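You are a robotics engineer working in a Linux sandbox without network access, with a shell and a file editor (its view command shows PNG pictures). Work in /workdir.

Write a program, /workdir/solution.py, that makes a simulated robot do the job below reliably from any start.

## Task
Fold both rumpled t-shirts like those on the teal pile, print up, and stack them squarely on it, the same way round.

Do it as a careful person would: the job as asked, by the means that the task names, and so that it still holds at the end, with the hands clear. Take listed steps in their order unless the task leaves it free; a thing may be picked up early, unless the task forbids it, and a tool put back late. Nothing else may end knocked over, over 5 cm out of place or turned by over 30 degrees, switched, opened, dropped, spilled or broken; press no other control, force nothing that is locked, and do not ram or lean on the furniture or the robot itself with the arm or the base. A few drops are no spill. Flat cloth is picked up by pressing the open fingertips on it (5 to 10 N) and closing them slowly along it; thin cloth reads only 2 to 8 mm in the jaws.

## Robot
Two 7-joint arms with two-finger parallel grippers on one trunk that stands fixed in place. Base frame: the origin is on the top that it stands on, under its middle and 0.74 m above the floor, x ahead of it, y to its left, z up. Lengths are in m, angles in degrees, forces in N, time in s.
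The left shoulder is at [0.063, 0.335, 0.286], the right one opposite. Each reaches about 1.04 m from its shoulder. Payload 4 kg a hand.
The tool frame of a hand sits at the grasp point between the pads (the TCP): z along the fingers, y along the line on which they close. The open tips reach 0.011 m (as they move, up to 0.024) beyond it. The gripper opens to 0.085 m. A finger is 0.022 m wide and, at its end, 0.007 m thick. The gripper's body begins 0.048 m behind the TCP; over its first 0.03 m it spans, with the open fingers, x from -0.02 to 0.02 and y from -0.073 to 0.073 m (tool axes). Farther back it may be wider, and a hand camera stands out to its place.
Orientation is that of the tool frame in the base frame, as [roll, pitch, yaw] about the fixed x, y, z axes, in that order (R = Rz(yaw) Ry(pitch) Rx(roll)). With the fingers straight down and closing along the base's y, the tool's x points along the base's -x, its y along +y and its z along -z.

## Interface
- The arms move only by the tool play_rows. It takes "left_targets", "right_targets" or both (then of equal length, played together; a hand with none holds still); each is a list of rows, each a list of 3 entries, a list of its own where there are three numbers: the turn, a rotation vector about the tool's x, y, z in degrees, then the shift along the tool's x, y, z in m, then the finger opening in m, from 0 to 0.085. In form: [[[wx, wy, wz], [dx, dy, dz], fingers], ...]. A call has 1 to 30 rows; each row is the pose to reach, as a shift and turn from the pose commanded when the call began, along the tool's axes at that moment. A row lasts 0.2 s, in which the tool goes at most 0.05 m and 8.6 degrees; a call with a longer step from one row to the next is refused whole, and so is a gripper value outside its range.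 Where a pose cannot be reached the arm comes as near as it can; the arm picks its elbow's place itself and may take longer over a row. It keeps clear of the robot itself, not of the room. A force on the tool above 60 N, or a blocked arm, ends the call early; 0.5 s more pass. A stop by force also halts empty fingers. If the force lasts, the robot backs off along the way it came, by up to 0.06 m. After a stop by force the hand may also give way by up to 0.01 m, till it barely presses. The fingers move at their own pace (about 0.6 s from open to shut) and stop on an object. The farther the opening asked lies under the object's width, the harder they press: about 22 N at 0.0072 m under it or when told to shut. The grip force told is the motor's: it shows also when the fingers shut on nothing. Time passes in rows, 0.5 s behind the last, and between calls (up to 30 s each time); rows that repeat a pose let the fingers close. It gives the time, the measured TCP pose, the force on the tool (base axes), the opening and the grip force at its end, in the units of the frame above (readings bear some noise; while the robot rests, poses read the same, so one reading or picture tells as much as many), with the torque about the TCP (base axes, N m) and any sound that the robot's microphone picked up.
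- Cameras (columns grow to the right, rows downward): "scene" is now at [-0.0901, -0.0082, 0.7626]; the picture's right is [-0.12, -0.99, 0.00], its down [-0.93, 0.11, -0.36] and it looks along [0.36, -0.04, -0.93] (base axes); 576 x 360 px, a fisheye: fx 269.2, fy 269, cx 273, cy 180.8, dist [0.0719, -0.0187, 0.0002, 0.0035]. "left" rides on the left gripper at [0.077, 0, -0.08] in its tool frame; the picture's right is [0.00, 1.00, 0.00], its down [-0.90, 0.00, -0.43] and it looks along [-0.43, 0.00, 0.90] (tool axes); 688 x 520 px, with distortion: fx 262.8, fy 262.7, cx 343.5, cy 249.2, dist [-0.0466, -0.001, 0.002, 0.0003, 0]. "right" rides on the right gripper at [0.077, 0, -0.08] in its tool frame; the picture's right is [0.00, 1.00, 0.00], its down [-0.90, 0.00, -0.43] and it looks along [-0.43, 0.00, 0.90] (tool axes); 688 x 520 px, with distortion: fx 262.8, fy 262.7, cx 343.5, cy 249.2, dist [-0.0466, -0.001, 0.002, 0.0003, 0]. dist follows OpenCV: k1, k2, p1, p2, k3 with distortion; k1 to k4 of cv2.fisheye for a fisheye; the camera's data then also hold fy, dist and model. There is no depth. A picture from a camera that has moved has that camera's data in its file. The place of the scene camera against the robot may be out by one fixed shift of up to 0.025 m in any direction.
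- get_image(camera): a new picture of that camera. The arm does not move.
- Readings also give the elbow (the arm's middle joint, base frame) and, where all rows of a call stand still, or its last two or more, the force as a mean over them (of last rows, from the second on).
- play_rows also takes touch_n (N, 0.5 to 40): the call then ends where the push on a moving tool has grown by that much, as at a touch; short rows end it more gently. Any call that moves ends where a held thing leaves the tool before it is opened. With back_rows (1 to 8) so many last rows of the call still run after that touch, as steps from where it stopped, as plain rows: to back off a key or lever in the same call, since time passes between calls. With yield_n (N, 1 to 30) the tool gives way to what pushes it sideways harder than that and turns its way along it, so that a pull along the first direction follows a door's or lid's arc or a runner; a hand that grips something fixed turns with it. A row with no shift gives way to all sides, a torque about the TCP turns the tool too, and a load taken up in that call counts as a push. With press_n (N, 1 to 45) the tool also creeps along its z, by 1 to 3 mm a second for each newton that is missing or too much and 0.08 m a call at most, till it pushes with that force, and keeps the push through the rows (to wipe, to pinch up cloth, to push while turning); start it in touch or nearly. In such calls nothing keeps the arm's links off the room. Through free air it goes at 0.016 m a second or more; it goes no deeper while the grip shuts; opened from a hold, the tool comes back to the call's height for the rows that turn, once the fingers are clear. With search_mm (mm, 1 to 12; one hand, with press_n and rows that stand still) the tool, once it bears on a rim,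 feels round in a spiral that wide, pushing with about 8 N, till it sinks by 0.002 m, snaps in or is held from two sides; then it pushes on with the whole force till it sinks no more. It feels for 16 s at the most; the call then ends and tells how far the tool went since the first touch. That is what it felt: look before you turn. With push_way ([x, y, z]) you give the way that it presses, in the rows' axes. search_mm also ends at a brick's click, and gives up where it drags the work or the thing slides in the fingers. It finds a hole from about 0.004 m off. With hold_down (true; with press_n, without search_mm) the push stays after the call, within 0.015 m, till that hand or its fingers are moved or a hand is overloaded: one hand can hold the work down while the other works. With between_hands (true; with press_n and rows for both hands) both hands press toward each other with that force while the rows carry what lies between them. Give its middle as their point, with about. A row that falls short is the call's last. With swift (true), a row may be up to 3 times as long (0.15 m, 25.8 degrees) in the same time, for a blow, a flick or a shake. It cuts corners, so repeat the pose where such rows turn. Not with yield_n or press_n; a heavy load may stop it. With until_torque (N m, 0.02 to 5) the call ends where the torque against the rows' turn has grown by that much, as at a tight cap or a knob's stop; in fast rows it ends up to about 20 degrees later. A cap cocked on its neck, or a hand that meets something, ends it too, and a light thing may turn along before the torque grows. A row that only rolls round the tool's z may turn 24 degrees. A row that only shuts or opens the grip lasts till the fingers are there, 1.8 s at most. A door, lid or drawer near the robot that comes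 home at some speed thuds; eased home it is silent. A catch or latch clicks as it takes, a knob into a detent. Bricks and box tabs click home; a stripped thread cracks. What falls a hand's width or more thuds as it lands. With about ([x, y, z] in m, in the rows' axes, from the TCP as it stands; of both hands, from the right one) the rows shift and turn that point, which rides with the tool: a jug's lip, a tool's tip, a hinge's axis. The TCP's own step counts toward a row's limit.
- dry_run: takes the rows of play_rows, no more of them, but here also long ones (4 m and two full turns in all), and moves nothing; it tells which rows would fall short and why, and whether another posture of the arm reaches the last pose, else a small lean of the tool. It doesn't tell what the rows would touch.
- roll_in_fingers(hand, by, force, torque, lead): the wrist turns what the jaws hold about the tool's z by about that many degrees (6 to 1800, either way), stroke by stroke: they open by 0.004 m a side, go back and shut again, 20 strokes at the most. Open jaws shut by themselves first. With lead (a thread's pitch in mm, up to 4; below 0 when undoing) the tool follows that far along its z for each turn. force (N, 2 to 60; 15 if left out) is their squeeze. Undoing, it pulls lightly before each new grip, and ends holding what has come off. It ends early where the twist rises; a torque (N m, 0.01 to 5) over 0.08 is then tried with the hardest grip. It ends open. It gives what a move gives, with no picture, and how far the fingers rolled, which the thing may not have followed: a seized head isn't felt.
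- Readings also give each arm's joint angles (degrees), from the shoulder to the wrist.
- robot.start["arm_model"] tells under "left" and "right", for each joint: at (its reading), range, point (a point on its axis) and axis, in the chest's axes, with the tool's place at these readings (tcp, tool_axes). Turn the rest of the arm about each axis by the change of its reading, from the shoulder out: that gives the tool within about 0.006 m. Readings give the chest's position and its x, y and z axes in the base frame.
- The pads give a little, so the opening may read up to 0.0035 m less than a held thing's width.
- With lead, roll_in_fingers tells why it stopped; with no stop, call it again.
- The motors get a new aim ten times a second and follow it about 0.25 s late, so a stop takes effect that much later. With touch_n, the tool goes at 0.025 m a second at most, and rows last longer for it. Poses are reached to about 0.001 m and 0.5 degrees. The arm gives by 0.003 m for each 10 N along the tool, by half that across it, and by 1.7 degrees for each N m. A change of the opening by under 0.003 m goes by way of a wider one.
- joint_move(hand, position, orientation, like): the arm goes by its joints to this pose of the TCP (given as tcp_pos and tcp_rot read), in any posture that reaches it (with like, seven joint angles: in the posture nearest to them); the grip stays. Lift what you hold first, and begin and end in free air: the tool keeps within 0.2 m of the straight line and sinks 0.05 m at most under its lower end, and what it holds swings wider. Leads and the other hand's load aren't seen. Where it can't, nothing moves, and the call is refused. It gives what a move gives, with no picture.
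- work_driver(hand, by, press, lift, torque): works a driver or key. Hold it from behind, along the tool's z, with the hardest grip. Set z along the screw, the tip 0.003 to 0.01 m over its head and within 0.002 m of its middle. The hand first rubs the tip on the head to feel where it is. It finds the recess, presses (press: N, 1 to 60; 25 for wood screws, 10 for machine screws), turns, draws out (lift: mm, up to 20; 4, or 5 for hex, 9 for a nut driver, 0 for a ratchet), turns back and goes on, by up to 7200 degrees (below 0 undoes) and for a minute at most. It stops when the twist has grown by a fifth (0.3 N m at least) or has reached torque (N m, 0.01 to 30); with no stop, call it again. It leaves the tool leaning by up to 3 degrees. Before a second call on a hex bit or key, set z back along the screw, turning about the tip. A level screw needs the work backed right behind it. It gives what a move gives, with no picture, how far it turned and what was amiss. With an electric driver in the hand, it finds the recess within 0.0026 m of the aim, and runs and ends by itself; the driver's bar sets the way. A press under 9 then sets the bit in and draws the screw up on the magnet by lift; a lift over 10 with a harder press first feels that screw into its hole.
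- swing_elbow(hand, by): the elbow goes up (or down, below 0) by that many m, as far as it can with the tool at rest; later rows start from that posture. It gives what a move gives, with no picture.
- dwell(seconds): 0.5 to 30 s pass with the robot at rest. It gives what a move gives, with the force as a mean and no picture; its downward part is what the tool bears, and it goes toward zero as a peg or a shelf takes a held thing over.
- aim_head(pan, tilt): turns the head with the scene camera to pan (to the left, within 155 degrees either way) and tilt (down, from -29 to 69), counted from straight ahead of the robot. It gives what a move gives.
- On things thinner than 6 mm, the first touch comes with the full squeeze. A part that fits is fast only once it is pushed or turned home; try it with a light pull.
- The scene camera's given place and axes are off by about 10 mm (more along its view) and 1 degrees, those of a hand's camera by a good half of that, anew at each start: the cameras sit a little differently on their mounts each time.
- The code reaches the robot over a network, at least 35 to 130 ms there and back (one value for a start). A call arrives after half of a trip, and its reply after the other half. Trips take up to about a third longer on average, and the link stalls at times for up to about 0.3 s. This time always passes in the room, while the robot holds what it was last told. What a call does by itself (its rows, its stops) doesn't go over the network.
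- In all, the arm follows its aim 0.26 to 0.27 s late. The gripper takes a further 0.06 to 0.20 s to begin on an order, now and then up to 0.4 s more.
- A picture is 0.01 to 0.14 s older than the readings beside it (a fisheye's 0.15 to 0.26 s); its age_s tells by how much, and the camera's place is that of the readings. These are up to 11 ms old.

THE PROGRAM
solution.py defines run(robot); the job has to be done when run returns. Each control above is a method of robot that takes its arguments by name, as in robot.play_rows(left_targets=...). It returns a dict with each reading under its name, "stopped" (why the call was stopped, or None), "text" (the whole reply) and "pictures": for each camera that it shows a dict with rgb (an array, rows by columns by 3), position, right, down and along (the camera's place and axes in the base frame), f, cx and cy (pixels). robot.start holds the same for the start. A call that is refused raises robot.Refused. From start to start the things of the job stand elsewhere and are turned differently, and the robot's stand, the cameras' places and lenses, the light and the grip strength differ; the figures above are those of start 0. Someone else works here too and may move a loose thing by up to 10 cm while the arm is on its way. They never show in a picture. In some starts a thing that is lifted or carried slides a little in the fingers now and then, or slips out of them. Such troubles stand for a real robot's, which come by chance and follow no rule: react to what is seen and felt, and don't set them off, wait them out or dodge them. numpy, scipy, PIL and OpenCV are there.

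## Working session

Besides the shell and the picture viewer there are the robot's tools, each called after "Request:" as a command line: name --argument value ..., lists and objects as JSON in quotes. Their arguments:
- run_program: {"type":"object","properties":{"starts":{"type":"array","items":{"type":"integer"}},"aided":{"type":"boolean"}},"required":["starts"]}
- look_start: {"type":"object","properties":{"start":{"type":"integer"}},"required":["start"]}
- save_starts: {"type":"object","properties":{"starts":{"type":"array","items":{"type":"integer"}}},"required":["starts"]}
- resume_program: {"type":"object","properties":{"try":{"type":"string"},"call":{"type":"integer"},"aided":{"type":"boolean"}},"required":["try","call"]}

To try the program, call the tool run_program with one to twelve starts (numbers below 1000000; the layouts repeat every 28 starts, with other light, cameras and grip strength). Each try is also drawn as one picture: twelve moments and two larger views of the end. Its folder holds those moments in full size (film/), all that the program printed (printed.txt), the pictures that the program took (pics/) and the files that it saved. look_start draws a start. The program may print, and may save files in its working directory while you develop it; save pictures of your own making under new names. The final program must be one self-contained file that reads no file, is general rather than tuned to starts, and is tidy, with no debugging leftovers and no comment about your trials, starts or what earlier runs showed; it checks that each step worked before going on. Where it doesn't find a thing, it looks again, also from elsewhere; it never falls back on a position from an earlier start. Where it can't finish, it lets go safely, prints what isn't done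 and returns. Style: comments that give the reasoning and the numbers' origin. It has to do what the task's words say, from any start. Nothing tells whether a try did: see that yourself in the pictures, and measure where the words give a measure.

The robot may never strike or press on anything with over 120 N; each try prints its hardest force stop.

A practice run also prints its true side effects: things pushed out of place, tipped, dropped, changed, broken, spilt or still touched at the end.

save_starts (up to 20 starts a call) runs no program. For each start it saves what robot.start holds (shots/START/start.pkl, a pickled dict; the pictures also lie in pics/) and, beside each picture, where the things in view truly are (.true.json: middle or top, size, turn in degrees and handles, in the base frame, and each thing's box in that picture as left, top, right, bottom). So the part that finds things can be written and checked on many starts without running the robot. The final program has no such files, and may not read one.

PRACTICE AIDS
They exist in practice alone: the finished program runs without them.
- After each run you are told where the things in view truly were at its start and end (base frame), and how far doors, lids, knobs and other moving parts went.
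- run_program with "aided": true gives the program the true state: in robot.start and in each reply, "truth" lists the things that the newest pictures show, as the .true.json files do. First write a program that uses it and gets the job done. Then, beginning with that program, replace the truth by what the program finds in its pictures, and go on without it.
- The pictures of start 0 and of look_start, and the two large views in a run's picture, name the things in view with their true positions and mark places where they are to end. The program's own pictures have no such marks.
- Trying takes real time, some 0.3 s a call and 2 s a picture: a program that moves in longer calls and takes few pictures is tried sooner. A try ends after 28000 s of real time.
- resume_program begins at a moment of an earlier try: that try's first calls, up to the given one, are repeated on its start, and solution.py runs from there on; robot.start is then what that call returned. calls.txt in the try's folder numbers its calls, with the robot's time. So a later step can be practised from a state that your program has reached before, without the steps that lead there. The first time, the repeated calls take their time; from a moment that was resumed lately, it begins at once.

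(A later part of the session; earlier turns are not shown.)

View /tmp/a.png

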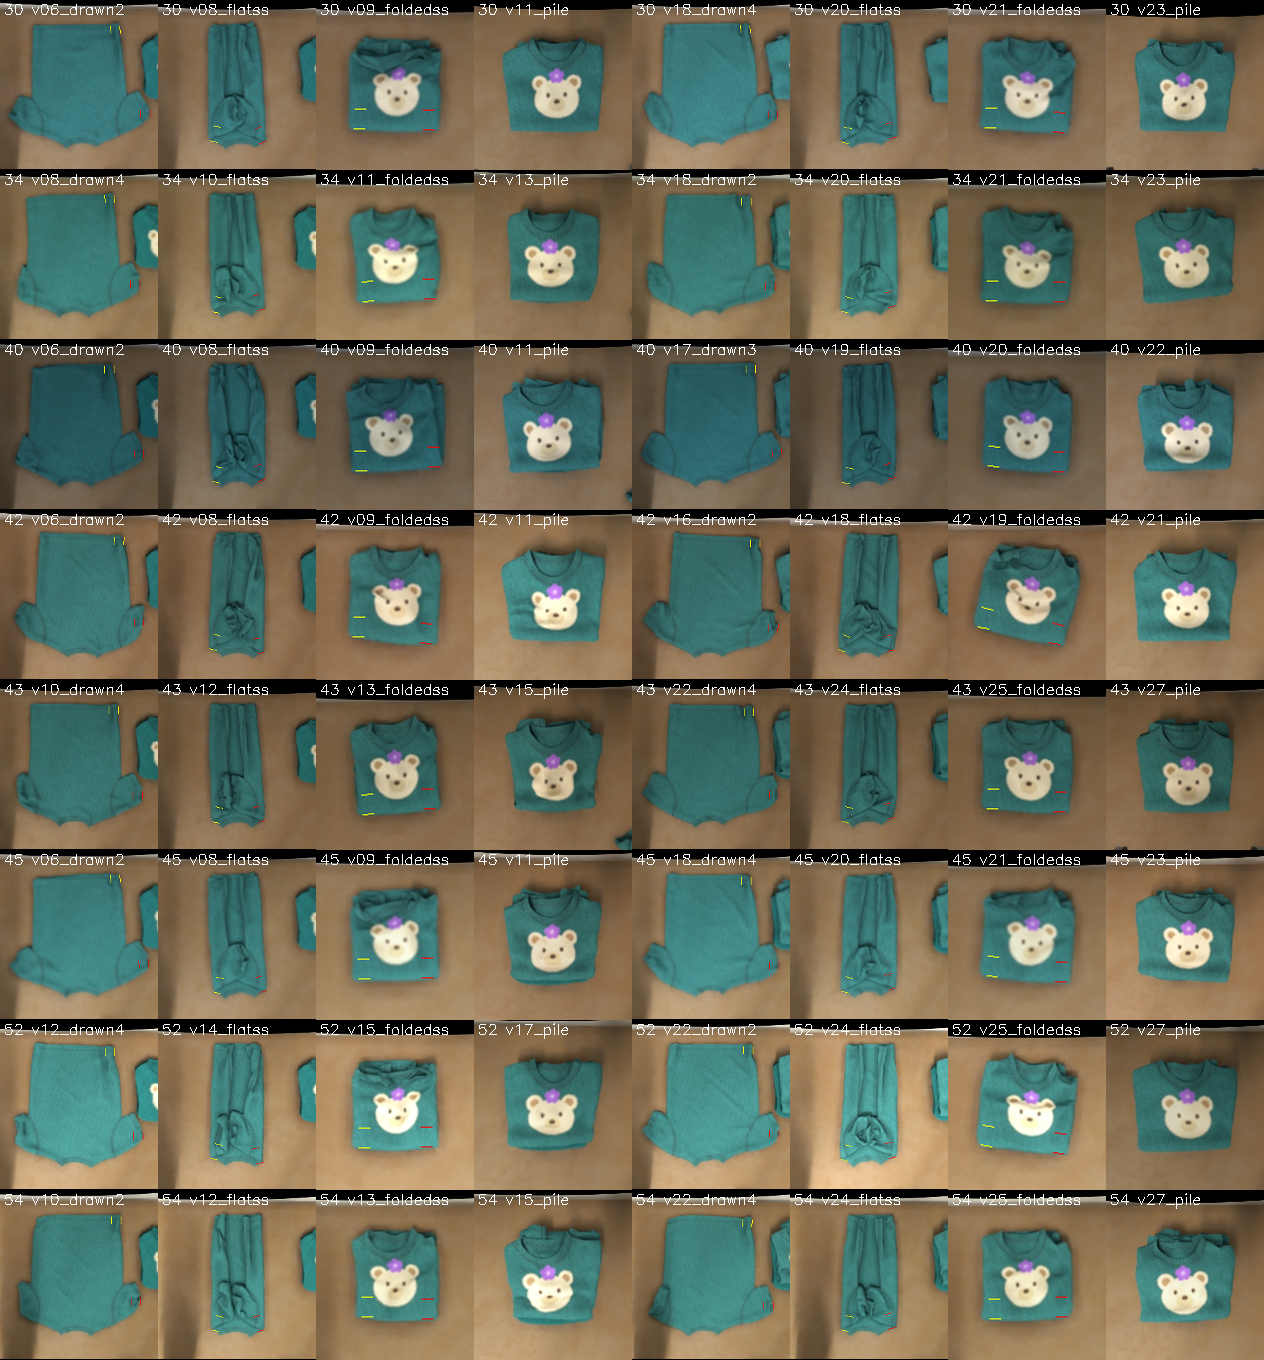

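```bash
cd /workdir; wc -l src/*.py; cat dev/mk.sh; cat dev/exp.py; cat src/a_arms.py
```

```text
   320 src/a_arms.py
   214 src/b_see.py
   740 src/c_job.py
  1274 src/main.py
  2548 total
cat src/a_arms.py src/b_see.py src/c_job.py > src/main.py
cat src/main.py dev/foot.py dev/tab.py dev/exp.py > solution.py
DEV={'steps':34}
def setup(robot):
    if which(robot) in (2,6):
        DEV['shirts']=1; DEV['steps']=18
        Job.is_tidy=lambda s,*a: s.mendings>=2
"""Fold two rumpled t-shirts, print up, and stack them on the pile of folded ones.

Each shirt is hung from two hands to open it, laid face down beside the pile, folded in
at both sides, folded collar to hem and carried onto the pile. Every step begins with a
new picture, which checks the step before it and decides what comes next.
Lengths are in m, angles in degrees, forces in N.
"""
import contextlib
import itertools
from dataclasses import dataclass, replace

import cv2
import numpy as np
from scipy import ndimage as ndi
from scipy.optimize import least_squares
from scipy.spatial.distance import cdist
from scipy.spatial.transform import Rotation


class Setback(Exception):
    """A step did not work out; the job goes on from a new look."""


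class OutOfReach(Setback):
    """The hands cannot get to the cloth, or not on from there."""


class Stuck(Exception):
    """The job cannot be finished."""


def unit(angle):
    return np.array([np.cos(np.radians(angle)), np.sin(np.radians(angle))])


def bearing(vector):
    return np.degrees(np.arctan2(vector[..., 1], vector[..., 0]))


def wrap(angle):
    return (angle + 180) % 360 - 180


# ------------------------------------------------------------------------------ arms

HANDS = ("left", "right")
LEFT, RIGHT = 0, 1
SIDES = np.array([1, -1])

# A hand's pose is seven numbers: the point between the fingertips, three angles and the
# opening. At yaw 180 the camera is on the far side and the fingers close along y. Lean
# turns the hand about the closing line, which keeps both tips level; roll lowers one.
X, Y, Z, YAW, LEAN, ROLL, GAP = range(7)
FINGERS_DOWN = np.diag([-1.0, 1.0, -1.0])
TIP = 0.024                     # fingertips beyond the TCP (data sheet)
WRIST, FOREARM, UPPER_ARM = 0.31, 0.314, 0.421      # from the arm model's joint points
SHOULDERS = np.array([[0.063, 0.335, 0.286], [0.063, -0.335, 0.286]])
POSTS = np.array([[0, 0], [0.06, 0.33], [0.06, -0.33]])     # head pole and arm bases
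POST_RADIUS, POST_TOPS = 0.055, np.array([0.85, 0.34, 0.34])

# Balls (x, y, z, radius in the tool frame) that cover the fingers, their linkages, the
# camera, the wrist's own camera housing and the body up to the wrist joint.
HAND_BALLS = np.array([
    [0, 0.03, -0.01, 0.016], [0, -0.03, -0.01, 0.016],
    [0, 0.047, -0.065, 0.023], [0, -0.047, -0.065, 0.023],
    [0.068, 0, -0.09, 0.03], [0.045, 0.025, -0.19, 0.03], [0.045, -0.025, -0.19, 0.03],
    [0, 0, -0.105, 0.04], [0, 0, -0.15, 0.046], [0, 0, -0.2, 0.046],
    [0, 0, -0.255, 0.048], [0, 0, -0.31, 0.055]])
LINK_STATIONS = np.array([0.33, 0.67, 1.0])         # balls along forearm and upper arm
RADII = np.r_[HAND_BALLS[:, 3], [0.052] * 6]
# How far apart the balls of the two arms must be. The robot picks the elbows' places, so
# links get 0.012 more, and 0.03 from a gripper, to which the robot gives a wide berth.
BERTHS = RADII[:, None] + RADII
BERTHS[12:] += np.where(np.arange(18) < 11, 0.03, 0.012)
BERTHS = np.maximum(BERTHS, BERTHS.T)
CLEARANCE = 0.01                # kept on top of that
LEANS = np.arange(-55.0, 56.0, 5.0)
ROW_SHIFT, ROW_TURN = 0.042, 8.0        # a little under what one row may do
TRAVEL_HEIGHT = 0.12            # over the pile with both shirts on it


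def tool_axes(poses):
    turn = Rotation.from_euler("ZYX", poses[..., YAW:GAP].reshape(-1, 3), degrees=True)
    return (turn.as_matrix() @ FINGERS_DOWN).reshape(*poses.shape[:-1], 3, 3)


def altered(poses, hands=(LEFT, RIGHT), **values):
    """A copy of both hands' poses with some entries (xy, z, yaw, ...) set anew."""
    columns = dict(xy=slice(X, Z), z=Z, yaw=YAW, lean=LEAN, roll=ROLL, gap=GAP)
    poses = poses.copy()
    for name, value in values.items():
        poses[list(hands), columns[name]] = value
    return poses


def subdivide(stations, shift=ROW_SHIFT):
    """Poses of both hands, a row apart, on straight lines through the stations."""
    path = [stations[0]]
    for start, end in zip(stations, stations[1:]):
        step = end - start
        rows = max(np.linalg.norm(step[:, :YAW], axis=1).max() / shift,
                   np.linalg.norm(step[:, YAW:GAP], axis=1).max() / ROW_TURN)
        rows = max(1, int(np.ceil(rows - 1e-6)))
        path += [start + step * row / rows for row in range(1, rows + 1)]


@dataclass
class Room:
    """What the arms have to keep clear of; the robot only keeps clear of itself."""
    far_edge: float = 0.55      # the wall stands right behind it; cautious until seen
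    pile: "Frame" = None
    pile_top: float = 0.0


def elbow_for(hand, wrist):
    """The elbow's place when it is as high as it can be."""
    span = np.linalg.norm(wrist - SHOULDERS[hand], axis=-1, keepdims=True)
    along = (wrist - SHOULDERS[hand]) / span
    up = np.array([0, 0, 1]) - along[..., 2:] * along
    up /= np.linalg.norm(up, axis=-1, keepdims=True)
    foot = np.minimum((UPPER_ARM**2 - FOREARM**2 + span**2) / (2 * span), UPPER_ARM)
    return SHOULDERS[hand] + foot * along + np.sqrt(UPPER_ARM**2 - foot**2) * up


def arm_balls(hand, poses, room):
    """The balls that cover an arm, and by how much (m) each pose breaks a limit."""
    axes = tool_axes(poses)
    tcp = poses[..., :YAW] - TIP * axes[..., 2]
    balls = tcp[..., None, :] + np.einsum("...ij,kj->...ki", axes, HAND_BALLS[:, :3])
    wrist, shoulder = tcp - WRIST * axes[..., 2], SHOULDERS[hand]
    span, elbow = np.linalg.norm(wrist - shoulder, axis=-1), elbow_for(hand, wrist)
    bend = np.degrees(np.arccos(np.clip(np.sum((wrist - elbow) * axes[..., 2], -1) / FOREARM, -1, 1)))
    twist = np.abs(poses[..., YAW] - 180 - bearing(wrist - shoulder))

    # Joint 4 allows spans of 0.245 to 0.735, joint 6 a bend of 117, joint 7 a twist of
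    # 175, of which the elbow's swing takes some. A degree is counted as 3 mm.
    excess = [0.258 - span, span - 0.715, 0.003 * (bend - 110), 0.003 * (twist - 150)]
    radii = HAND_BALLS[:, 3]
    excess.append((balls[..., 0] + radii - room.far_edge - 0.008).max(-1))
    to_posts = np.linalg.norm(balls[..., None, :2] - POSTS, axis=-1)
    into_posts = np.minimum(POST_RADIUS - to_posts, POST_TOPS - balls[..., 2:])
    excess.append((into_posts.max(-1) + radii + CLEARANCE).max(-1))
    floor = 0.015
    if room.pile is not None:
        over_pile = room.pile.outside(balls[..., 2:, :2]) < 0.7 * radii[2:]
        floor = np.where(over_pile, room.pile_top + 0.005, floor)
    excess.append((floor + radii[2:] - balls[..., 2:, 2]).max(-1))

    stations = LINK_STATIONS[:, None]
    forearm = wrist[..., None, :] + stations * (elbow - wrist)[..., None, :]
    upper_arm = elbow[..., None, :] + stations * (shoulder - elbow)[..., None, :]
    return np.concatenate([balls, forearm, upper_arm], -2), np.maximum(np.max(excess, 0), 0)


@dataclass
class Plan:
    path: np.ndarray
    cost: float
    excess: float

    @property
    def fits(self):
        return self.excess < 0.005      # the limits above hold that much in reserve


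def plan_leans(stations, room, keep_first=True, keep_last=False):
    """Choose both hands' lean along a path: in reach, clear, and as upright as may be.

    Dynamic programming over all pairs of leans, row by row.
    """
    path = subdivide(stations)
    rows, count = len(path), len(LEANS)
    poses = np.repeat(path[:, :, None], count, 2)
    poses[..., LEAN] = LEANS
    (left, left_excess), (right, right_excess) = (
        arm_balls(hand, poses[:, hand], room) for hand in (LEFT, RIGHT))
    gaps = np.empty((rows, count, count))
    for row in range(rows):
        apart = cdist(left[row].reshape(-1, 3), right[row].reshape(-1, 3))
        apart = apart.reshape(count, len(RADII), count, len(RADII))
        gaps[row] = (apart - BERTHS[:, None]).min(1).min(-1)
    excess = left_excess[:, :, None] + right_excess[:, None, :] + np.maximum(CLEARANCE - gaps, 0)
    # Leaning costs most down at the cloth, where the pads should meet it squarely.
    weight = np.where(path[..., Z] < 0.03, 1.0, 0.2)
    tilt = weight[..., None] * (LEANS / 20) ** 2
    cost = (2000 * excess + 20 * np.maximum(0.025 - gaps, 0)
            + tilt[:, LEFT, :, None] + tilt[:, RIGHT, None, :])
    for row, keep in ((0, keep_first), (-1, keep_last)):
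        if keep:
            index = tuple(np.abs(LEANS - path[row, :, LEAN, None]).argmin(1))
            cost[row] = np.inf
            cost[row][index] = 0
    change = np.abs(LEANS[:, None] - LEANS)
    change = np.where(change <= 15, 0.15 * (change / 5) ** 2, np.inf)
    for row in range(1, rows):
        best = (cost[row - 1][:, None, :] + change[:, :, None]).min(0)
        cost[row] += (best[:, :, None] + change).min(1)
    worst, step_cost = 0, 0
    for row in reversed(range(rows)):
        index = np.unravel_index((cost[row] + step_cost).argmin(), (count, count))
        step_cost = change[index[LEFT]][:, None] + change[index[RIGHT]]
        if row or not keep_first:
            path[row, :, LEAN] = LEANS[list(index)]
            worst = max(worst, excess[row][index])
    if keep_first:      # a path that begins outside a limit may work its way back in
        worst -= excess[0][index]
    return Plan(path, cost[-1].min(), worst if np.isfinite(cost[-1].min()) else np.inf)


class Arms:
    """Moves both hands along planned paths and knows what they were last told."""

    def __init__(self, robot, room):
        self.robot, self.room, self.reply = robot, room, robot.start
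        self.pose = np.zeros((2, 7))
        for hand, name in enumerate(HANDS):
            # Joint 7 tells on which side of its stop the hand is, and so which way is free.
            forearm = np.subtract(self.reply[name + "_tcp_pos"], self.reply[name + "_elbow"])
            yaw = 180 + bearing(forearm) - SIDES[hand] * self.reply[name + "_joint angles"][6]
            self.pose[hand] = self.measured(hand, yaw, min(self.width(hand), 0.085))

    def width(self, hand):
        return self.reply[HANDS[hand] + "_gripper_width"]

    def measured(self, hand, near_yaw, gap):
        """The pose that the hand is being sent to, as far as the readings tell."""
        name = HANDS[hand]
        axes = Rotation.from_euler("xyz", self.reply[name + "_tcp_rot"], degrees=True).as_matrix()
        yaw, lean, roll = Rotation.from_matrix(axes @ FINGERS_DOWN).as_euler("ZYX", degrees=True)
        give = np.array([0.00015, 0.00015, 0.0003]) * self.reply[name + "_wrist_force"]   # m per N
        tip = self.reply[name + "_tcp_pos"] + TIP * axes[:, 2] - give
        return np.array([*tip, near_yaw + wrap(yaw - near_yaw), lean, roll, gap])

    def play(self, stations, hands=(LEFT, RIGHT), shift=ROW_SHIFT, **options):
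        """Go straight through the stations, without planning."""
        path = subdivide([self.pose, *stations], shift)[1:]
        for first in range(0, len(path), 30):
            part, targets = path[first:first + 30], {}
            for hand in hands:
                start, axes = tool_axes(self.pose[hand]), tool_axes(part[:, hand])
                turns = Rotation.from_matrix(start.T @ axes).as_rotvec(degrees=True)
                shifts = (part[:, hand, :YAW] - TIP * axes[..., 2]
                          - self.pose[hand, :YAW] + TIP * start[:, 2]) @ start
                gaps = part[:, hand, GAP].clip(0, 0.085)
                targets[HANDS[hand] + "_targets"] = [
                    list(row) for row in zip(turns.tolist(), shifts.tolist(), gaps.tolist())]
            self.reply = self.robot.play_rows(**targets, **options)
            stopped, missed = self.reply["stopped"], 0
            for hand in hands:
                goal = part[-1, hand]
                now = self.measured(hand, part[:, hand, YAW].mean(), goal[GAP])
                miss = max(np.linalg.norm((now - goal)[:YAW]), 0.002 * np.abs(now - goal)[YAW:GAP].max())
                self.pose[hand] = now if stopped or options or miss > 0.003 else goal
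                missed = max(missed, miss)
            if stopped and "touch_n" in options and "left the tool" not in stopped:
                return
            if stopped:
                raise Setback(stopped)
            if missed > 0.025 and not options:
                raise Setback("an arm fell short of its goal")

    def follow(self, stations):
        """Go through the stations with whatever lean they need."""
        plan = plan_leans([self.pose, *stations], self.room)
        if not plan.fits:
            raise Setback("the path is out of reach")
        self.play(plan.path[1:])

    def way_to(self, goal):
        """A plan for empty hands: both at once, else one by one, else by a detour."""
        first = altered(self.pose, z=np.maximum(self.pose[:, Z], TRAVEL_HEIGHT))
        last = altered(goal, z=np.maximum(goal[:, Z], TRAVEL_HEIGHT))
        apart = altered(last, xy=[[0.38, 0.25], [0.38, -0.25]], z=0.2, yaw=180, roll=0)
        ways = [[]]
        for lead, other in ((LEFT, RIGHT), (RIGHT, LEFT)):
            halfway, aside = first.copy(), apart.copy()
            halfway[lead], aside[lead] = last[lead], last[lead]
            ways += [[halfway], [aside]]
        plans = []
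        for way in ways + [[apart]]:
            stations = [self.pose, first, *way, last, goal]
            stations = [self.pose] + [now for before, now in zip(stations, stations[1:]) if (now != before).any()]
            plans.append(plan_leans(stations, self.room, keep_last=True))
            plans[-1].path[-1] = goal
            if plans[-1].fits:
                break
        return min(plans, key=lambda plan: plan.excess)

    def travel(self, goal):
        """Take empty hands to the goal, unless they are there."""
        if np.abs(goal - self.pose)[:, :YAW].max() > 0.004 or np.abs(goal - self.pose)[:, YAW:GAP].max() > 2:
            plan = self.way_to(goal)
            if plan.excess > 0.02:      # rather use up the margins than be stuck
                raise Setback("there is no clear way for the hands")
            self.play(plan.path[1:])

    def square_up(self):
        """Bring each arm back into an upright plane, with the hand staying where it is.

        The elbow drifts sideways from move to move, until joint 1 runs into its stop.
        """
        for hand, name in enumerate(HANDS):
            joints = self.reply[name + "_joint angles"]
            if abs(joints[2]) < 30:
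                continue
            wrist = self.pose[hand, :YAW] - (TIP + WRIST) * tool_axes(self.pose[hand])[:, 2]
            reach = wrist - SHOULDERS[hand]
            elbow = elbow_for(hand, wrist)
            upper, fore = (np.degrees(np.arctan2(link[:2] @ unit(bearing(reach)), link[2]))
                           for link in (elbow - SHOULDERS[hand], wrist - elbow))
            like = [-SIDES[hand] * bearing(reach), upper, 0, fore - upper, 0, 180 - fore,
                    SIDES[hand] * (180 + bearing(reach) - self.pose[hand, YAW])]
            try:
                self.reply = self.robot.joint_move(hand=name, position=self.reply[name + "_tcp_pos"],
                                                   orientation=self.reply[name + "_tcp_rot"],
                                                   like=[float(angle) for angle in like])
            except self.robot.Refused:
                continue
            self.pose[hand] = self.measured(hand, self.pose[hand, YAW], self.pose[hand, GAP])
```

```bash
cd /workdir; cat src/b_see.py
```

```text
# ---------------------------------------------------------------------------- seeing

# Pictures are laid onto a map of the table with cells of 2 mm, about one pixel of a
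# hand camera from where it overlooks a whole shirt.
CELL = 0.002
MAP_ORIGIN = np.array([-0.12, -0.9])
MAP = MAP_ORIGIN + CELL * np.moveaxis(np.indices((420, 710)), 0, -1)
CLOTH_HEIGHT = 0.005            # of the outline of a shirt that lies on the table
SHIRT_AREA = 0.015              # less than even a heap covers; a flat shirt covers 0.13
BEAR_AREA = 0.006               # a little under the 0.007 that the print covers


def sample(field, points):
    """A map's values at points of the table."""
    cells = np.moveaxis((np.asarray(points) - MAP_ORIGIN) / CELL, -1, 0)
    return ndi.map_coordinates(field, cells.reshape(2, -1), order=1, mode="nearest").reshape(cells.shape[1:])


def depth_map(mask):
    """How far each cell lies inside the mask; negative outside it."""
    def distance(cells):
        return cv2.distanceTransform(cells.astype("u1"), cv2.DIST_L2, 5)
    return CELL * np.where(mask, distance(mask) - 0.5, 0.5 - distance(~mask))


def blobs(mask, least_area):
    """The mask's connected parts, largest first."""
    labels, _ = ndi.label(mask)
    areas = np.bincount(labels.ravel())[1:] * CELL**2
    return [labels == index + 1 for index in np.argsort(-areas) if areas[index] >= least_area]


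def area(mask):
    return mask.sum() * CELL**2


def middle(mask):
    return MAP[mask].mean(0)


def camera_pose(picture, mount):
    """The camera's place and axes, with its mount's shift and turn (rad) put right."""
    axes = np.column_stack([picture["right"], picture["down"], picture["along"]])
    return picture["position"] + axes @ mount[:3], axes @ Rotation.from_rotvec(mount[3:]).as_matrix()


class View:
    """A hand camera's picture laid onto the map at one height and sorted by colour."""

    def __init__(self, picture, mount, height, far_edge=np.inf):
        self.picture, self.height = picture, height
        position, axes = camera_pose(picture, mount)
        x, y, z = np.moveaxis((np.dstack([MAP, np.full(MAP.shape[:2], height)]) - position) @ axes, -1, 0)
        x, y = x / np.maximum(z, 1e-3), y / np.maximum(z, 1e-3)
        r2 = np.minimum(x * x + y * y, 5)
        k1, k2, p1, p2, k3 = picture["dist"]
        radial = 1 + r2 * (k1 + r2 * (k2 + r2 * k3))
        u = picture["cx"] + picture["f"] * (x * radial + 2 * p1 * x * y + p2 * (r2 + 2 * x * x))
        v = picture["cy"] + picture["fy"] * (y * radial + 2 * p2 * x * y + p1 * (r2 + 2 * y * y))
        self.seen = (r2 < 4.5) & (u > 2) & (u < picture["rgb"].shape[1] - 3) & (v > 2)
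        # The fingers hide the picture's lower half, but for the strip between them.
        self.seen &= (y < 0.11) | ((np.abs(x) < 0.3) & (y < 0.65))
        self.rgb = cv2.remap(cv2.GaussianBlur(picture["rgb"], (0, 0), 0.6),
                             u.astype("f4"), v.astype("f4"), cv2.INTER_LINEAR)

        # Colours are taken against the table's brown, which cancels light and colour cast.
        red, green, blue = np.moveaxis(self.rgb.astype("f4") + 1, -1, 0)
        brown = self.seen & (red > 1.12 * green) & (green > 1.1 * blue) & (green > 35)
        if brown.sum() < 200:
            raise Setback("the table is not in the picture")
        red, green, blue = (channel / np.median(channel[brown]) for channel in (red, green, blue))
        warm, cold = red / green, blue / green
        self.table = self.seen & (abs(warm - 1) < 0.1) & (abs(cold - 1) < 0.2) & (green < 1.4)
        # Only what is on the table counts, not the wall, the bin or the next table.
        top = ndi.binary_opening(self.table, iterations=2)
        across = MAP[top][:, 1]
        near = self.seen & (MAP[..., 0] < far_edge)
        near &= (MAP[..., 1] < across.max() + 0.03) & (MAP[..., 1] > across.min() - 0.03)
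        self.teal = ndi.binary_opening(near & (warm < 0.62) & (cold > 1.1) & (cold < 2.1))
        near &= depth_map(self.teal) > -0.05
        # A blurred border of teal and brown has the hue of cream, but is no brighter than both.
        around = cv2.blur(green * self.teal, (61, 61)) / (cv2.blur(self.teal.astype("f4"), (61, 61)) + 1e-6)
        bright = green > np.maximum(1.3, 1.25 * around)
        self.cream = ndi.binary_opening(near & bright & (warm > 0.62) & (warm < 0.9) & (cold < 1.36))
        self.purple = ndi.binary_opening(near & (warm > 0.85) & (cold > 1.9) & (green > 0.4))
        self.cloth = ndi.binary_fill_holes(ndi.binary_closing(self.teal | self.cream | self.purple, iterations=2))

    def flower_near(self, point, within):
        """The middle of the print's purple flower nearest to the point, or None."""
        flowers = [middle(blob) for blob in blobs(self.purple, 0.0002)]
        flowers = [flower for flower in flowers if np.linalg.norm(flower - point) < within]
        return min(flowers, key=lambda flower: np.linalg.norm(flower - point), default=None)


@dataclass
class Frame:
    """A place on the table with a heading, and the size of the rectangle round it."""
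    centre: np.ndarray
    heading: float
    length: float = 0.0
    width: float = 0.0

    def axes(self):
        return np.array([unit(self.heading), unit(self.heading + 90)])

    def to_table(self, local):
        return self.centre + np.asarray(local) @ self.axes()

    def to_local(self, points):
        return (points - self.centre) @ self.axes().T

    def outside(self, points):
        """How far points lie outside the rectangle."""
        return (np.abs(self.to_local(points)) - [self.length / 2, self.width / 2]).max(-1)


def segment(start, end, count=12):
    return np.linspace(start, end, count)


def fit_frame(mask, guess, outline, sized=False):
    """Move the frame until its outline lies on the mask's; also how deep each point lies."""
    depth = depth_map(mask)

    def frame(values):
        size = values[3:] if sized else (guess.length, guess.width)
        return Frame(values[:2], np.degrees(values[2]), *size)

    def depths(values):
        return sample(depth, frame(values).to_table(outline(frame(values))))

    values = [*guess.centre, np.radians(guess.heading)] + [guess.length, guess.width] * sized
    # First roughly, then so that flaps and tucks of over 4 mm hardly count.
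    for scale in (0.02, 0.004):
        values = least_squares(depths, values, loss="cauchy", f_scale=scale, diff_step=1e-3,
                               x_scale=0.01, max_nfev=60).x
    return frame(values), depths(values)


def rectangle(frame):
    """Points on a folded shirt's four sides, short of its rounded corners."""
    half = np.array([frame.length, frame.width]) / 2
    sides = [segment((side, -0.75), (side, 0.75)) for side in SIDES]
    return half * np.concatenate(sides + [side[:, ::-1] for side in sides])


def folded_shirts(view):
    """Frames, headed to the collar, of all rectangles with the print; the neatest first."""
    found = []
    for face in blobs(ndi.binary_fill_holes(view.cream), BEAR_AREA / 2):
        flower = view.flower_near(middle(face), 0.07)
        if flower is not None:      # the flower sits on the bear's head, toward the collar
            guess = Frame((flower + middle(face)) / 2, bearing(flower - middle(face)), 0.19, 0.19)
            frame, depths = fit_frame(view.cloth, guess, rectangle, sized=True)
            if 0.14 < min(frame.length, frame.width) and max(frame.length, frame.width) < 0.25:
                found.append((np.abs(depths).mean(), frame))
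    return [frame for _, frame in sorted(found, key=lambda pair: pair[0])]


# The shirt as it lies flat, measured in pictures of it: along it from the middle toward
# the hem, and across it from the middle line.
HALF_LENGTH, HALF_BODY, HALF_SPAN = 0.195, 0.14, 0.22
SLEEVE_AREA = 0.0056            # of its part beside the body, about 0.07 by 0.08
NECK = np.array([[-0.182, 0.0], [-0.185, 0.027], [-0.195, 0.047], [-0.15, 0.12]])


def neck_line(across):
    return np.interp(np.abs(across), NECK[:, 1], NECK[:, 0])


def shirt_outline(half_widths):
    """Hem, left side, right side and neck of a shirt whose sides are that far out."""
    left, right = half_widths
    hem = segment((HALF_LENGTH, 0.03 - right), (HALF_LENGTH, left - 0.03))
    # An unfolded side ends at the sleeve; a folded one runs on to the shoulder.
    sides = [segment((0.16, side * half), (0.0 if half > 0.12 else -0.14, side * half))
             for side, half in zip(SIDES, half_widths)]
    across = np.linspace(0.025 - right, left - 0.025, 12)
    return np.concatenate([hem, *sides, np.column_stack([neck_line(across), across])])


def fit_shirt(mask, heading, half_widths):
    """The shirt's frame, and how deep its four edges lie in the mask, point by point."""
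    guess = Frame(middle(mask), heading)
    guess.centre = guess.to_table([0, (half_widths[1] - half_widths[0]) / 2])
    frame, depths = fit_frame(mask, guess, lambda _: shirt_outline(half_widths))
    return frame, depths.reshape(4, -1)


def hull_corners(mask):
    hull = cv2.convexHull((1000 * MAP[mask]).astype("f4"))
    return cv2.approxPolyDP(hull, 12, True)[:, 0] / 1000


def inside_corner(mask, corner):
    """The point nearest to a corner that has cloth under a finger's width all round."""
    inner = MAP[depth_map(mask) >= 0.016]
    return inner[np.linalg.norm(inner - corner, axis=1).argmin()]


def end_corners(mask, way):
    """The corners of the end that points that way: the left one and the right one."""
    # Less than 45 degrees, so that a sleeve counts for less than the hem's corner.
    points = MAP[mask]
    return [inside_corner(mask, points[(points @ unit(way + 38 * side)).argmax()]) for side in SIDES]


def edge_along(mask, start, direction):
    """Where the mask ends on a line from a point in it, as a mean over a finger's width."""
    steps = np.arange(0, 0.3, 0.001)
    lines = start + steps[:, None, None] * unit(direction) + np.outer([-0.007, 0, 0.007], unit(direction + 90))
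    return start + steps[(sample(mask.astype("f4"), lines) < 0.5).argmax(0)].mean() * unit(direction)
```

```bash
cd /workdir; sed -n 1,380p src/c_job.py
```

```text
# --------------------------------------------------------------------------- the job

PINCH_GAP = 0.04                # gathers a ridge of 2 cm, deep enough to hold
EDGE_GAP = 0.03                 # for folding a side in, which needs less of a hold
WIDE_GAP = 0.048                # reaches from a shoulder's edge onto the side folded in
THICK_ROLL = 4.0                # puts the outer fingertip 3 mm lower, beside many layers
PINCH_PRESS = 7.0               # the middle of the 5 to 10 N that the cloth wants
HOVER = 0.055                   # over the highest rumple
EMPTY = 0.0008                  # jaws that read less hold no cloth, or too little
HANG_HEIGHT = 0.45              # a shirt of 0.4 hangs free from here
HEM_TO_EDGE = 0.05              # leaves room between the hands and the wall
LOOK_HEIGHT = 0.42              # a hand camera takes in a whole shirt from here
PACKET_THICKNESS = 0.022        # a folded shirt, as those of the pile
PINCH_PULL = 0.01               # how far a pinch draws the cloth behind it in
ASIDE = np.array([0, 0.08])     # room left of the work place, for drawing sleeves out
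TUCKED = 0.7                    # with less of it out, a sleeve cannot be folded in fully
MOST_STEPS = 40                 # for one shirt, which needs 6 to 8 when all goes well

# Paths for turning an edge over: (how far along, how high), as shares of the distance.
# A half circle about the crease would keep the cloth taut and drag it; a fifth lower
# leaves it slack.
ARCH = [((1 - np.cos(angle)) / 2, 0.4 * np.sin(angle)) for angle in np.linspace(0, np.pi, 11)[1:]]
# A long flap would buckle with the arch's slack. Hanging cloth has its crease halfway
# along plus half the height, so from the top that sum stays the same: a slope of 45.
RAMP = [(0.04, 0.16), (0.15, 0.33), (0.33, 0.45), (0.55, 0.47), (1, 0)]
# Laying a shirt that hangs from its hem: (ahead of the work place's middle, height).
# The hands go a little farther ahead than they sink, which keeps the cloth smooth.
LAYING = [(-0.21, 0.41), (-0.2, 0.35), (-0.07, 0.245), (0.135, 0.036), (0.184, 0.011)]


@dataclass
class Spot:
    """Where to pinch, and the direction from the inner finger to the outer one."""
    point: np.ndarray
    outward: float
    gap: float = PINCH_GAP
    roll: float = 0.0


@dataclass
class Shirt:
    """A shirt as one picture shows it."""
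    view: View
    mask: np.ndarray

    @property
    def print(self):
        """What is not teal within the outline: surer than its colour where little shows."""
        return ndi.binary_opening(self.mask & ~self.view.teal & ~self.view.table)


@dataclass
class Progress:
    """What has been done to the shirt in hand, as far as a picture cannot tell."""
    stage: str = "rumpled"      # then open, flat or drawn, folded, stacked
    drawings: int = 0           # how often it has been drawn sideways
    sides_in: frozenset = frozenset()


def edge_spot(mask, start, outward, within=0.0, gap=PINCH_GAP, roll=0.0):
    """A pinch with the outer finger at the cloth's edge, or that far within it."""
    return Spot(edge_along(mask, start, outward) - (within + gap / 2) * unit(outward), outward, gap, roll)


def either_hand(spots):
    """All ways to share the spots out between the hands."""
    return [dict(zip(hands, spots)) for hands in itertools.permutations((LEFT, RIGHT), len(spots))]


def side_edges(mask, frame, side):
    """The points of one side's edge at the sleeve and just short of the hem."""
    local = frame.to_local(MAP[mask]) * [1, side]
    upper = local[local[:, 0] < 0]
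    sleeve = np.clip(upper[upper[:, 1] > upper[:, 1].max() - 0.025, 0].mean(), -0.12, -0.04)
    return np.array([edge_along(mask, frame.to_table([along, 0]), frame.heading + 90 * side)
                     for along in (sleeve, HALF_LENGTH - 0.02)])


def sleeve_share(mask, frame, side):
    """How much of a sleeve stands out beside the body, from 0 to about 1."""
    along, across = (frame.to_local(MAP[mask]) * [1, side]).T
    return area((along < 0.03) & (across > HALF_BODY + 0.005)) / SLEEVE_AREA


def corner_choices(left, right):
    """Ways to pinch two corners: best along the line between them, which keeps it straight."""
    outward = bearing(left - right)
    # A hand can only lean across its closing line, as a long reach needs.
    return [[{LEFT: Spot(left, outward + turn), RIGHT: Spot(right, outward + 180)} for turn in turns]
            for turns in ([0], [90, 60, 120])]


def fold_route(poses, hands, targets, height, shape, turn=0.0):
    """Stations that turn the held edge over to the targets."""
    hands = list(hands)
    end = altered(poses, hands, xy=targets, z=height, roll=0, yaw=poses[hands, YAW] + turn)
    # Even the narrowest flap has to clear the held ridge of 0.02.
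    distance = np.maximum(np.linalg.norm((end - poses)[hands, :Z], axis=1), 0.055)
    stations = [poses + (end - poses) * along for along, _ in shape]
    return [altered(station, hands, z=station[hands, Z] + high * distance)
            for station, (_, high) in zip(stations, shape)]


def abreast(poses, centre, height, span, heading=0.0):
    """Both hands side by side, a span apart, facing the heading."""
    return altered(poses, xy=centre + np.outer(SIDES, unit(heading + 90)) * span / 2,
                   z=height, yaw=180 + heading, roll=0)


def span_of(poses):
    return np.linalg.norm(poses[LEFT, :Z] - poses[RIGHT, :Z])


class Job:
    def __init__(self, robot):
        self.robot, self.room = robot, Room()
        self.arms = Arms(robot, self.room)
        self.mounts = np.zeros((2, 6))
        self.top = None         # the pile's top shirt when it was last seen
        self.holding = []
        self.setbacks = 0       # since the last step that worked
        self.mendings = 0       # tries to make the folded shirt in hand tidier
        self.stacked = 0
        self.faults = []

    # ---- looking

    def view(self, hand, height=CLOTH_HEIGHT):
        picture = self.robot.get_image(camera=HANDS[hand])["pictures"][HANDS[hand]]
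        return View(picture, self.mounts[hand], height, self.room.far_edge if self.top else np.inf)

    @staticmethod
    def look_pose(point, height=LOOK_HEIGHT):
        """A pose that has the point in the middle of the picture's free part.

        That part looks straight down at a lean of 7; the camera is 0.07 ahead of the tips.
        Nearer to the robot than 0.24 the wrist cannot bend enough, so the hand leans.
        """
        x = max(point[0] - 0.05, 0.24)
        lean = 7 - np.degrees(np.arctan2(x + 0.07 - point[0], height + 0.1))
        return np.array([x, point[1], height, 180, 5 * round(lean / 5), 0, 0.085])

    def work_centre(self):
        """The middle of the free place, left of the pile, where shirts are laid out."""
        pile = self.room.pile
        return np.array([self.room.far_edge - HEM_TO_EDGE - HALF_LENGTH,
                         pile.centre[1] + pile.width / 2 + HALF_BODY + 0.06])

    def rest_pose(self):
        """The left camera over the work place and the right one over the pile."""
        return np.array([self.look_pose(self.work_centre()), self.look_pose(self.room.pile.centre, 0.27)])

    def survey(self):
        """Find the pile and the table's far edge, and calibrate the cameras on the pile."""
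        arms, room = self.arms, self.room
        start = np.array([[0.36, y, 0.4, 180, 10, 0, 0.085] for y in (0.1, -0.35)])
        # Draw back before turning, or the cameras would swing into the wall.
        arms.play([altered(arms.pose, xy=start[:, :Z])])
        arms.square_up()
        arms.play([start])
        for shift in ([0, 0], [-0.1, 0], [0, -0.15], [0, 0.15]):
            arms.travel(altered(start, xy=start[:, :Z] + shift))
            views = [self.view(hand, 0.04) for hand in (LEFT, RIGHT)]
            found = folded_shirts(views[RIGHT]) or folded_shirts(views[LEFT])
            if found:
                break
        else:
            raise Stuck("the pile was not found")
        room.pile, room.pile_top = found[0], 0.04
        room.far_edge = self.far_edge(views[LEFT].picture) - 0.01      # not calibrated yet
        self.calibrate(views)
        room.far_edge = self.far_edge(views[LEFT].picture)
        self.top = self.look_at_pile()
        room.pile = replace(self.top)

    def far_edge(self, picture):
        table = ndi.binary_opening(View(picture, self.mounts[LEFT], 0).table, iterations=2)
        ahead = np.abs(MAP[0, :, 1] - picture["position"][1]) < 0.15
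        return np.median(np.where(table, MAP[..., 0], 0)[:, ahead].max(0))

    def calibrate(self, views):
        """Find how the hand cameras sit on their mounts, and the pile's height.

        The pile's flower is seen from several sides and heights; the mounts are right
        when all lines of sight meet. That takes errors of about 9 mm down to 2.
        """
        arms, room = self.arms, self.room
        sightings = list(enumerate(views))
        aside = np.array([0.33, min(room.pile.centre[1] - 0.35, -0.5), 0.3, 180, 0, 0, 0.085])
        for offset, height, yaw, lean in (((0, 0.1), 0.3, 265, -10), ((-0.07, 0.08), 0.16, 180, 0),
                                          ((-0.02, 0.02), 0.3, 110, 20)):
            try:
                arms.travel(np.array([[*(room.pile.centre + offset), height, yaw, lean, 0, 0.085], aside]))
                sightings.append((LEFT, self.view(LEFT, 0.04)))
            except Setback:
                continue
        arms.travel(self.rest_pose())
        sightings.append((RIGHT, self.view(RIGHT, 0.04)))

        rays = []
        for hand, view in sightings:
            flower = view.flower_near(room.pile.centre, 0.08)
            if flower is not None and sample(depth_map(view.seen), flower) > 0.02:
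                position, axes = camera_pose(view.picture, self.mounts[hand])
                rays.append((hand, view.picture, ([*flower, view.height] - position) @ axes))
        spread = np.array([0.004] * 3 + [0.008] * 3)    # the mounts' stated play, per axis

        def misses(values):
            mounts, flower = values[:12].reshape(2, 6), values[12:]
            errors = [(mounts / spread).ravel(), [(flower[2] - 0.04) / 0.006]]
            for hand, picture, ray in rays:
                position, axes = camera_pose(picture, mounts[hand])
                sight = axes @ ray
                hit = position + sight * (flower[2] - position[2]) / sight[2]
                errors.append((hit - flower)[:2] / 0.0006)      # a third of a pixel
            return np.concatenate(errors)

        result = least_squares(misses, [0] * 12 + [*room.pile.centre, 0.04], x_scale=0.01)
        if np.abs(result.fun).max() < 5:        # else the pile moved meanwhile
            self.mounts, room.pile_top = result.x[:12].reshape(2, 6), result.x[14]

    def look_at_pile(self):
        """The frame of the pile's top shirt."""
        room = self.room
        for shift in ([0, 0], [-0.06, -0.06], [0.03, -0.1]):
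            poses = self.rest_pose()
            poses[RIGHT, :Z] += shift
            self.arms.travel(poses)
            # The outline is that of the top shirt's rounded side, half its thickness down.
            for top in folded_shirts(self.view(RIGHT, room.pile_top - PACKET_THICKNESS / 2)):
                if np.linalg.norm(top.centre - room.pile.centre) < 0.13:    # it may be moved by 0.1
                    return top
        raise Setback("the pile does not show a folded shirt")

    def track_pile(self):
        """Move the pile's frame as its top shirt has moved since the last look.

        So both shirts are aimed at the pile as it was given, and errors do not add up.
        """
        pile, before, self.top = self.room.pile, self.top, self.look_at_pile()
        pile.centre = self.top.to_table(before.to_local(pile.centre))
        pile.heading += wrap(self.top.heading - before.heading)

    def look_at_shirt(self, places):
        """The first loose shirt seen from over one of the places, in full view."""
        for place in places:
            for _ in range(3):
                hand = LEFT if place[1] > self.room.pile.centre[1] + 0.1 else RIGHT
                poses = self.rest_pose()
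                poses[hand] = self.look_pose(place)
                if hand == LEFT and place[1] < poses[RIGHT, Y] + 0.22:
                    poses[RIGHT, Y] = place[1] - 0.22
                self.arms.travel(poses)
                self.arms.square_up()
                view = self.view(hand)
                found = blobs(view.cloth & ~self.hidden_by_pile(view), SHIRT_AREA)
                if not found:
                    break
                shirt = Shirt(view, min(found, key=lambda blob: np.linalg.norm(middle(blob) - place)))
                cut = depth_map(view.seen)[shirt.mask].min() < 2 * CELL
                centre = (MAP[shirt.mask].min(0) + MAP[shirt.mask].max(0)) / 2
                if not cut or np.linalg.norm(centre - place) < 0.02:
                    return shirt
                place = centre
            else:
                return shirt
        raise Stuck("no loose shirt was found")

    def hidden_by_pile(self, view):
        """The cells that the pile covers in a view of the table top."""
        camera = view.picture["position"]
        covered = [self.room.pile.outside(MAP + (camera[:2] - MAP) * height / camera[2]) < 0.02
                   for height in np.linspace(0, self.room.pile_top, 3)]
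        return np.any(covered, 0)

    # ---- taking hold and letting go

    def take(self, shirt, choices, route):
        """Pinch the shirt at the first of the choices from which the route can be run.

        A choice maps hands to spots; route gives the stations that follow the pinch.
        Returns the choice taken.
        """
        # After a setback the next best way is tried.
        ways = list(itertools.islice(self.pinch_ways(choices, route), self.setbacks + 1))
        if not ways:
            raise OutOfReach("the cloth is out of reach")
        spots, down, way = ways[-1]
        hands = list(spots)
        self.arms.play(way)
        if not self.setbacks:       # a high heap can look moved every time
            self.check_unmoved(shirt, hands[0])
        self.pinch(down, hands)
        for _ in range(2):
            missed = [hand for hand in hands if self.arms.width(hand) < EMPTY]
            if missed:      # try again, a little farther into the cloth
                for hand in missed:
                    down[hand, :Z] -= 0.008 * unit(spots[hand].outward)
                lifted = altered(self.arms.pose, missed, z=0.025)
                self.arms.play([lifted, altered(lifted, missed, gap=down[missed, GAP])], missed)
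                self.pinch(down, missed)
        self.holding = hands
        self.check_hold()
        return spots

    def pinch_ways(self, choices, route):
        """Spots, the poses at them and the way there: group by group, the cheapest first."""
        for group in choices:
            plans = [(self.plan_pinch(spots, yaws, route), spots) for spots in group
                     for yaws in itertools.product((90, 270), repeat=len(spots))]
            for plan, spots in sorted((pair for pair in plans if pair[0]), key=lambda pair: pair[0].cost):
                down = next(poses for poses in plan.path if poses[list(spots), Z].max() < 1e-6)
                way = self.arms.way_to(altered(down, spots, z=HOVER))
                if way.fits:
                    yield spots, down, way.path[1:]

    def plan_pinch(self, spots, near_yaws, route):
        """The plan for pinching with each hand turned one of the two possible ways."""
        down = self.rest_pose()
        down[:, Y], down[:, Z] = (0.36, -0.42), 0.25    # where an idle hand waits
        down[:, X] = 0.4
        for (hand, spot), near_yaw in zip(spots.items(), near_yaws):
            # The fingers close along yaw + 90; a positive roll lowers the one at yaw - 90.
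            yaw = near_yaw + (spot.outward + 90 - near_yaw + 90) % 180 - 90
            roll = spot.roll * unit(spot.outward) @ unit(yaw - 90)
            down[hand] = [*spot.point, 0, yaw, 0, roll, spot.gap]
            if abs(yaw - 180 - bearing(spot.point - SHOULDERS[hand, :2])) > 150:
                return None
        stations = [altered(down, spots, z=HOVER), down, *route(down, spots)]
        plan = plan_leans(stations, self.room, keep_first=False)
        plan.cost += np.sum(((down[:, YAW] - 180) / 50) ** 2)       # far from the joint's stops
        return plan if plan.fits else None

    def check_unmoved(self, shirt, hand):
        """Make sure from close by that nobody has moved the shirt since it was seen."""
        view = self.view(hand)
        depth = depth_map(shirt.mask)
        close = np.linalg.norm(MAP - self.arms.pose[hand, :Z], axis=-1) < 0.1
        close &= shirt.view.seen & ~self.hidden_by_pile(view)
        # Rumples seen at a slant shift the outline by up to 2 cm.
        if area(close & ((view.table & (depth > 0.015)) | (view.teal & (depth < -0.02)))) > 0.0006:
            raise Setback("the shirt has moved")

    def pinch(self, down, hands):
        """Press the open fingertips on the cloth and close them slowly along it."""
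        # A leaning or rolled fingertip touches with its corner, that much earlier.
        corner = (0.011 * np.abs(np.sin(np.radians(down[hands, LEAN])))
                  + down[hands, GAP] / 2 * np.abs(np.sin(np.radians(down[hands, ROLL]))))
        self.arms.play([altered(down, hands, z=corner + 0.003)], hands, shift=0.025)
        here = self.arms.pose.copy()
        # Rows that only close the grip would each wait for the fingers, so these also
        # turn the hand by a trifle: two rows to build up the push, five to close.
        closing = [altered(here, hands, gap=here[hands, GAP] * (1 - row / 5), yaw=here[hands, YAW] + 0.6 * row)
                   for row in range(1, 6)]
        shut = [altered(here, hands, gap=0, yaw=here[hands, YAW] + turn) for turn in (1.5, 0)]
        self.arms.play([here, here, *closing, *shut], hands, press_n=PINCH_PRESS)

    def check_hold(self):
        if any(self.arms.width(hand) < EMPTY / 4 for hand in self.holding):
            raise Setback("a hand holds no cloth")

    def carry(self, stations):
        self.arms.follow(stations)
        self.check_hold()

    def let_go(self):
        """Open the fingers a little, so that they do not drag the cloth, and lift them."""
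        hands, self.holding = self.holding, []
        opened = altered(self.arms.pose, hands, gap=0.035)
        self.arms.play([opened, opened, altered(opened, hands, z=opened[hands, Z] + 0.05)], hands)

    def move_cloth(self, shirt, choices, route):
        spots = self.take(shirt, choices, route)
        self.carry(route(self.arms.pose, spots))
        self.let_go()

    def stretch(self, limit):
        """Move the hands apart until the edge between them is taut."""
```

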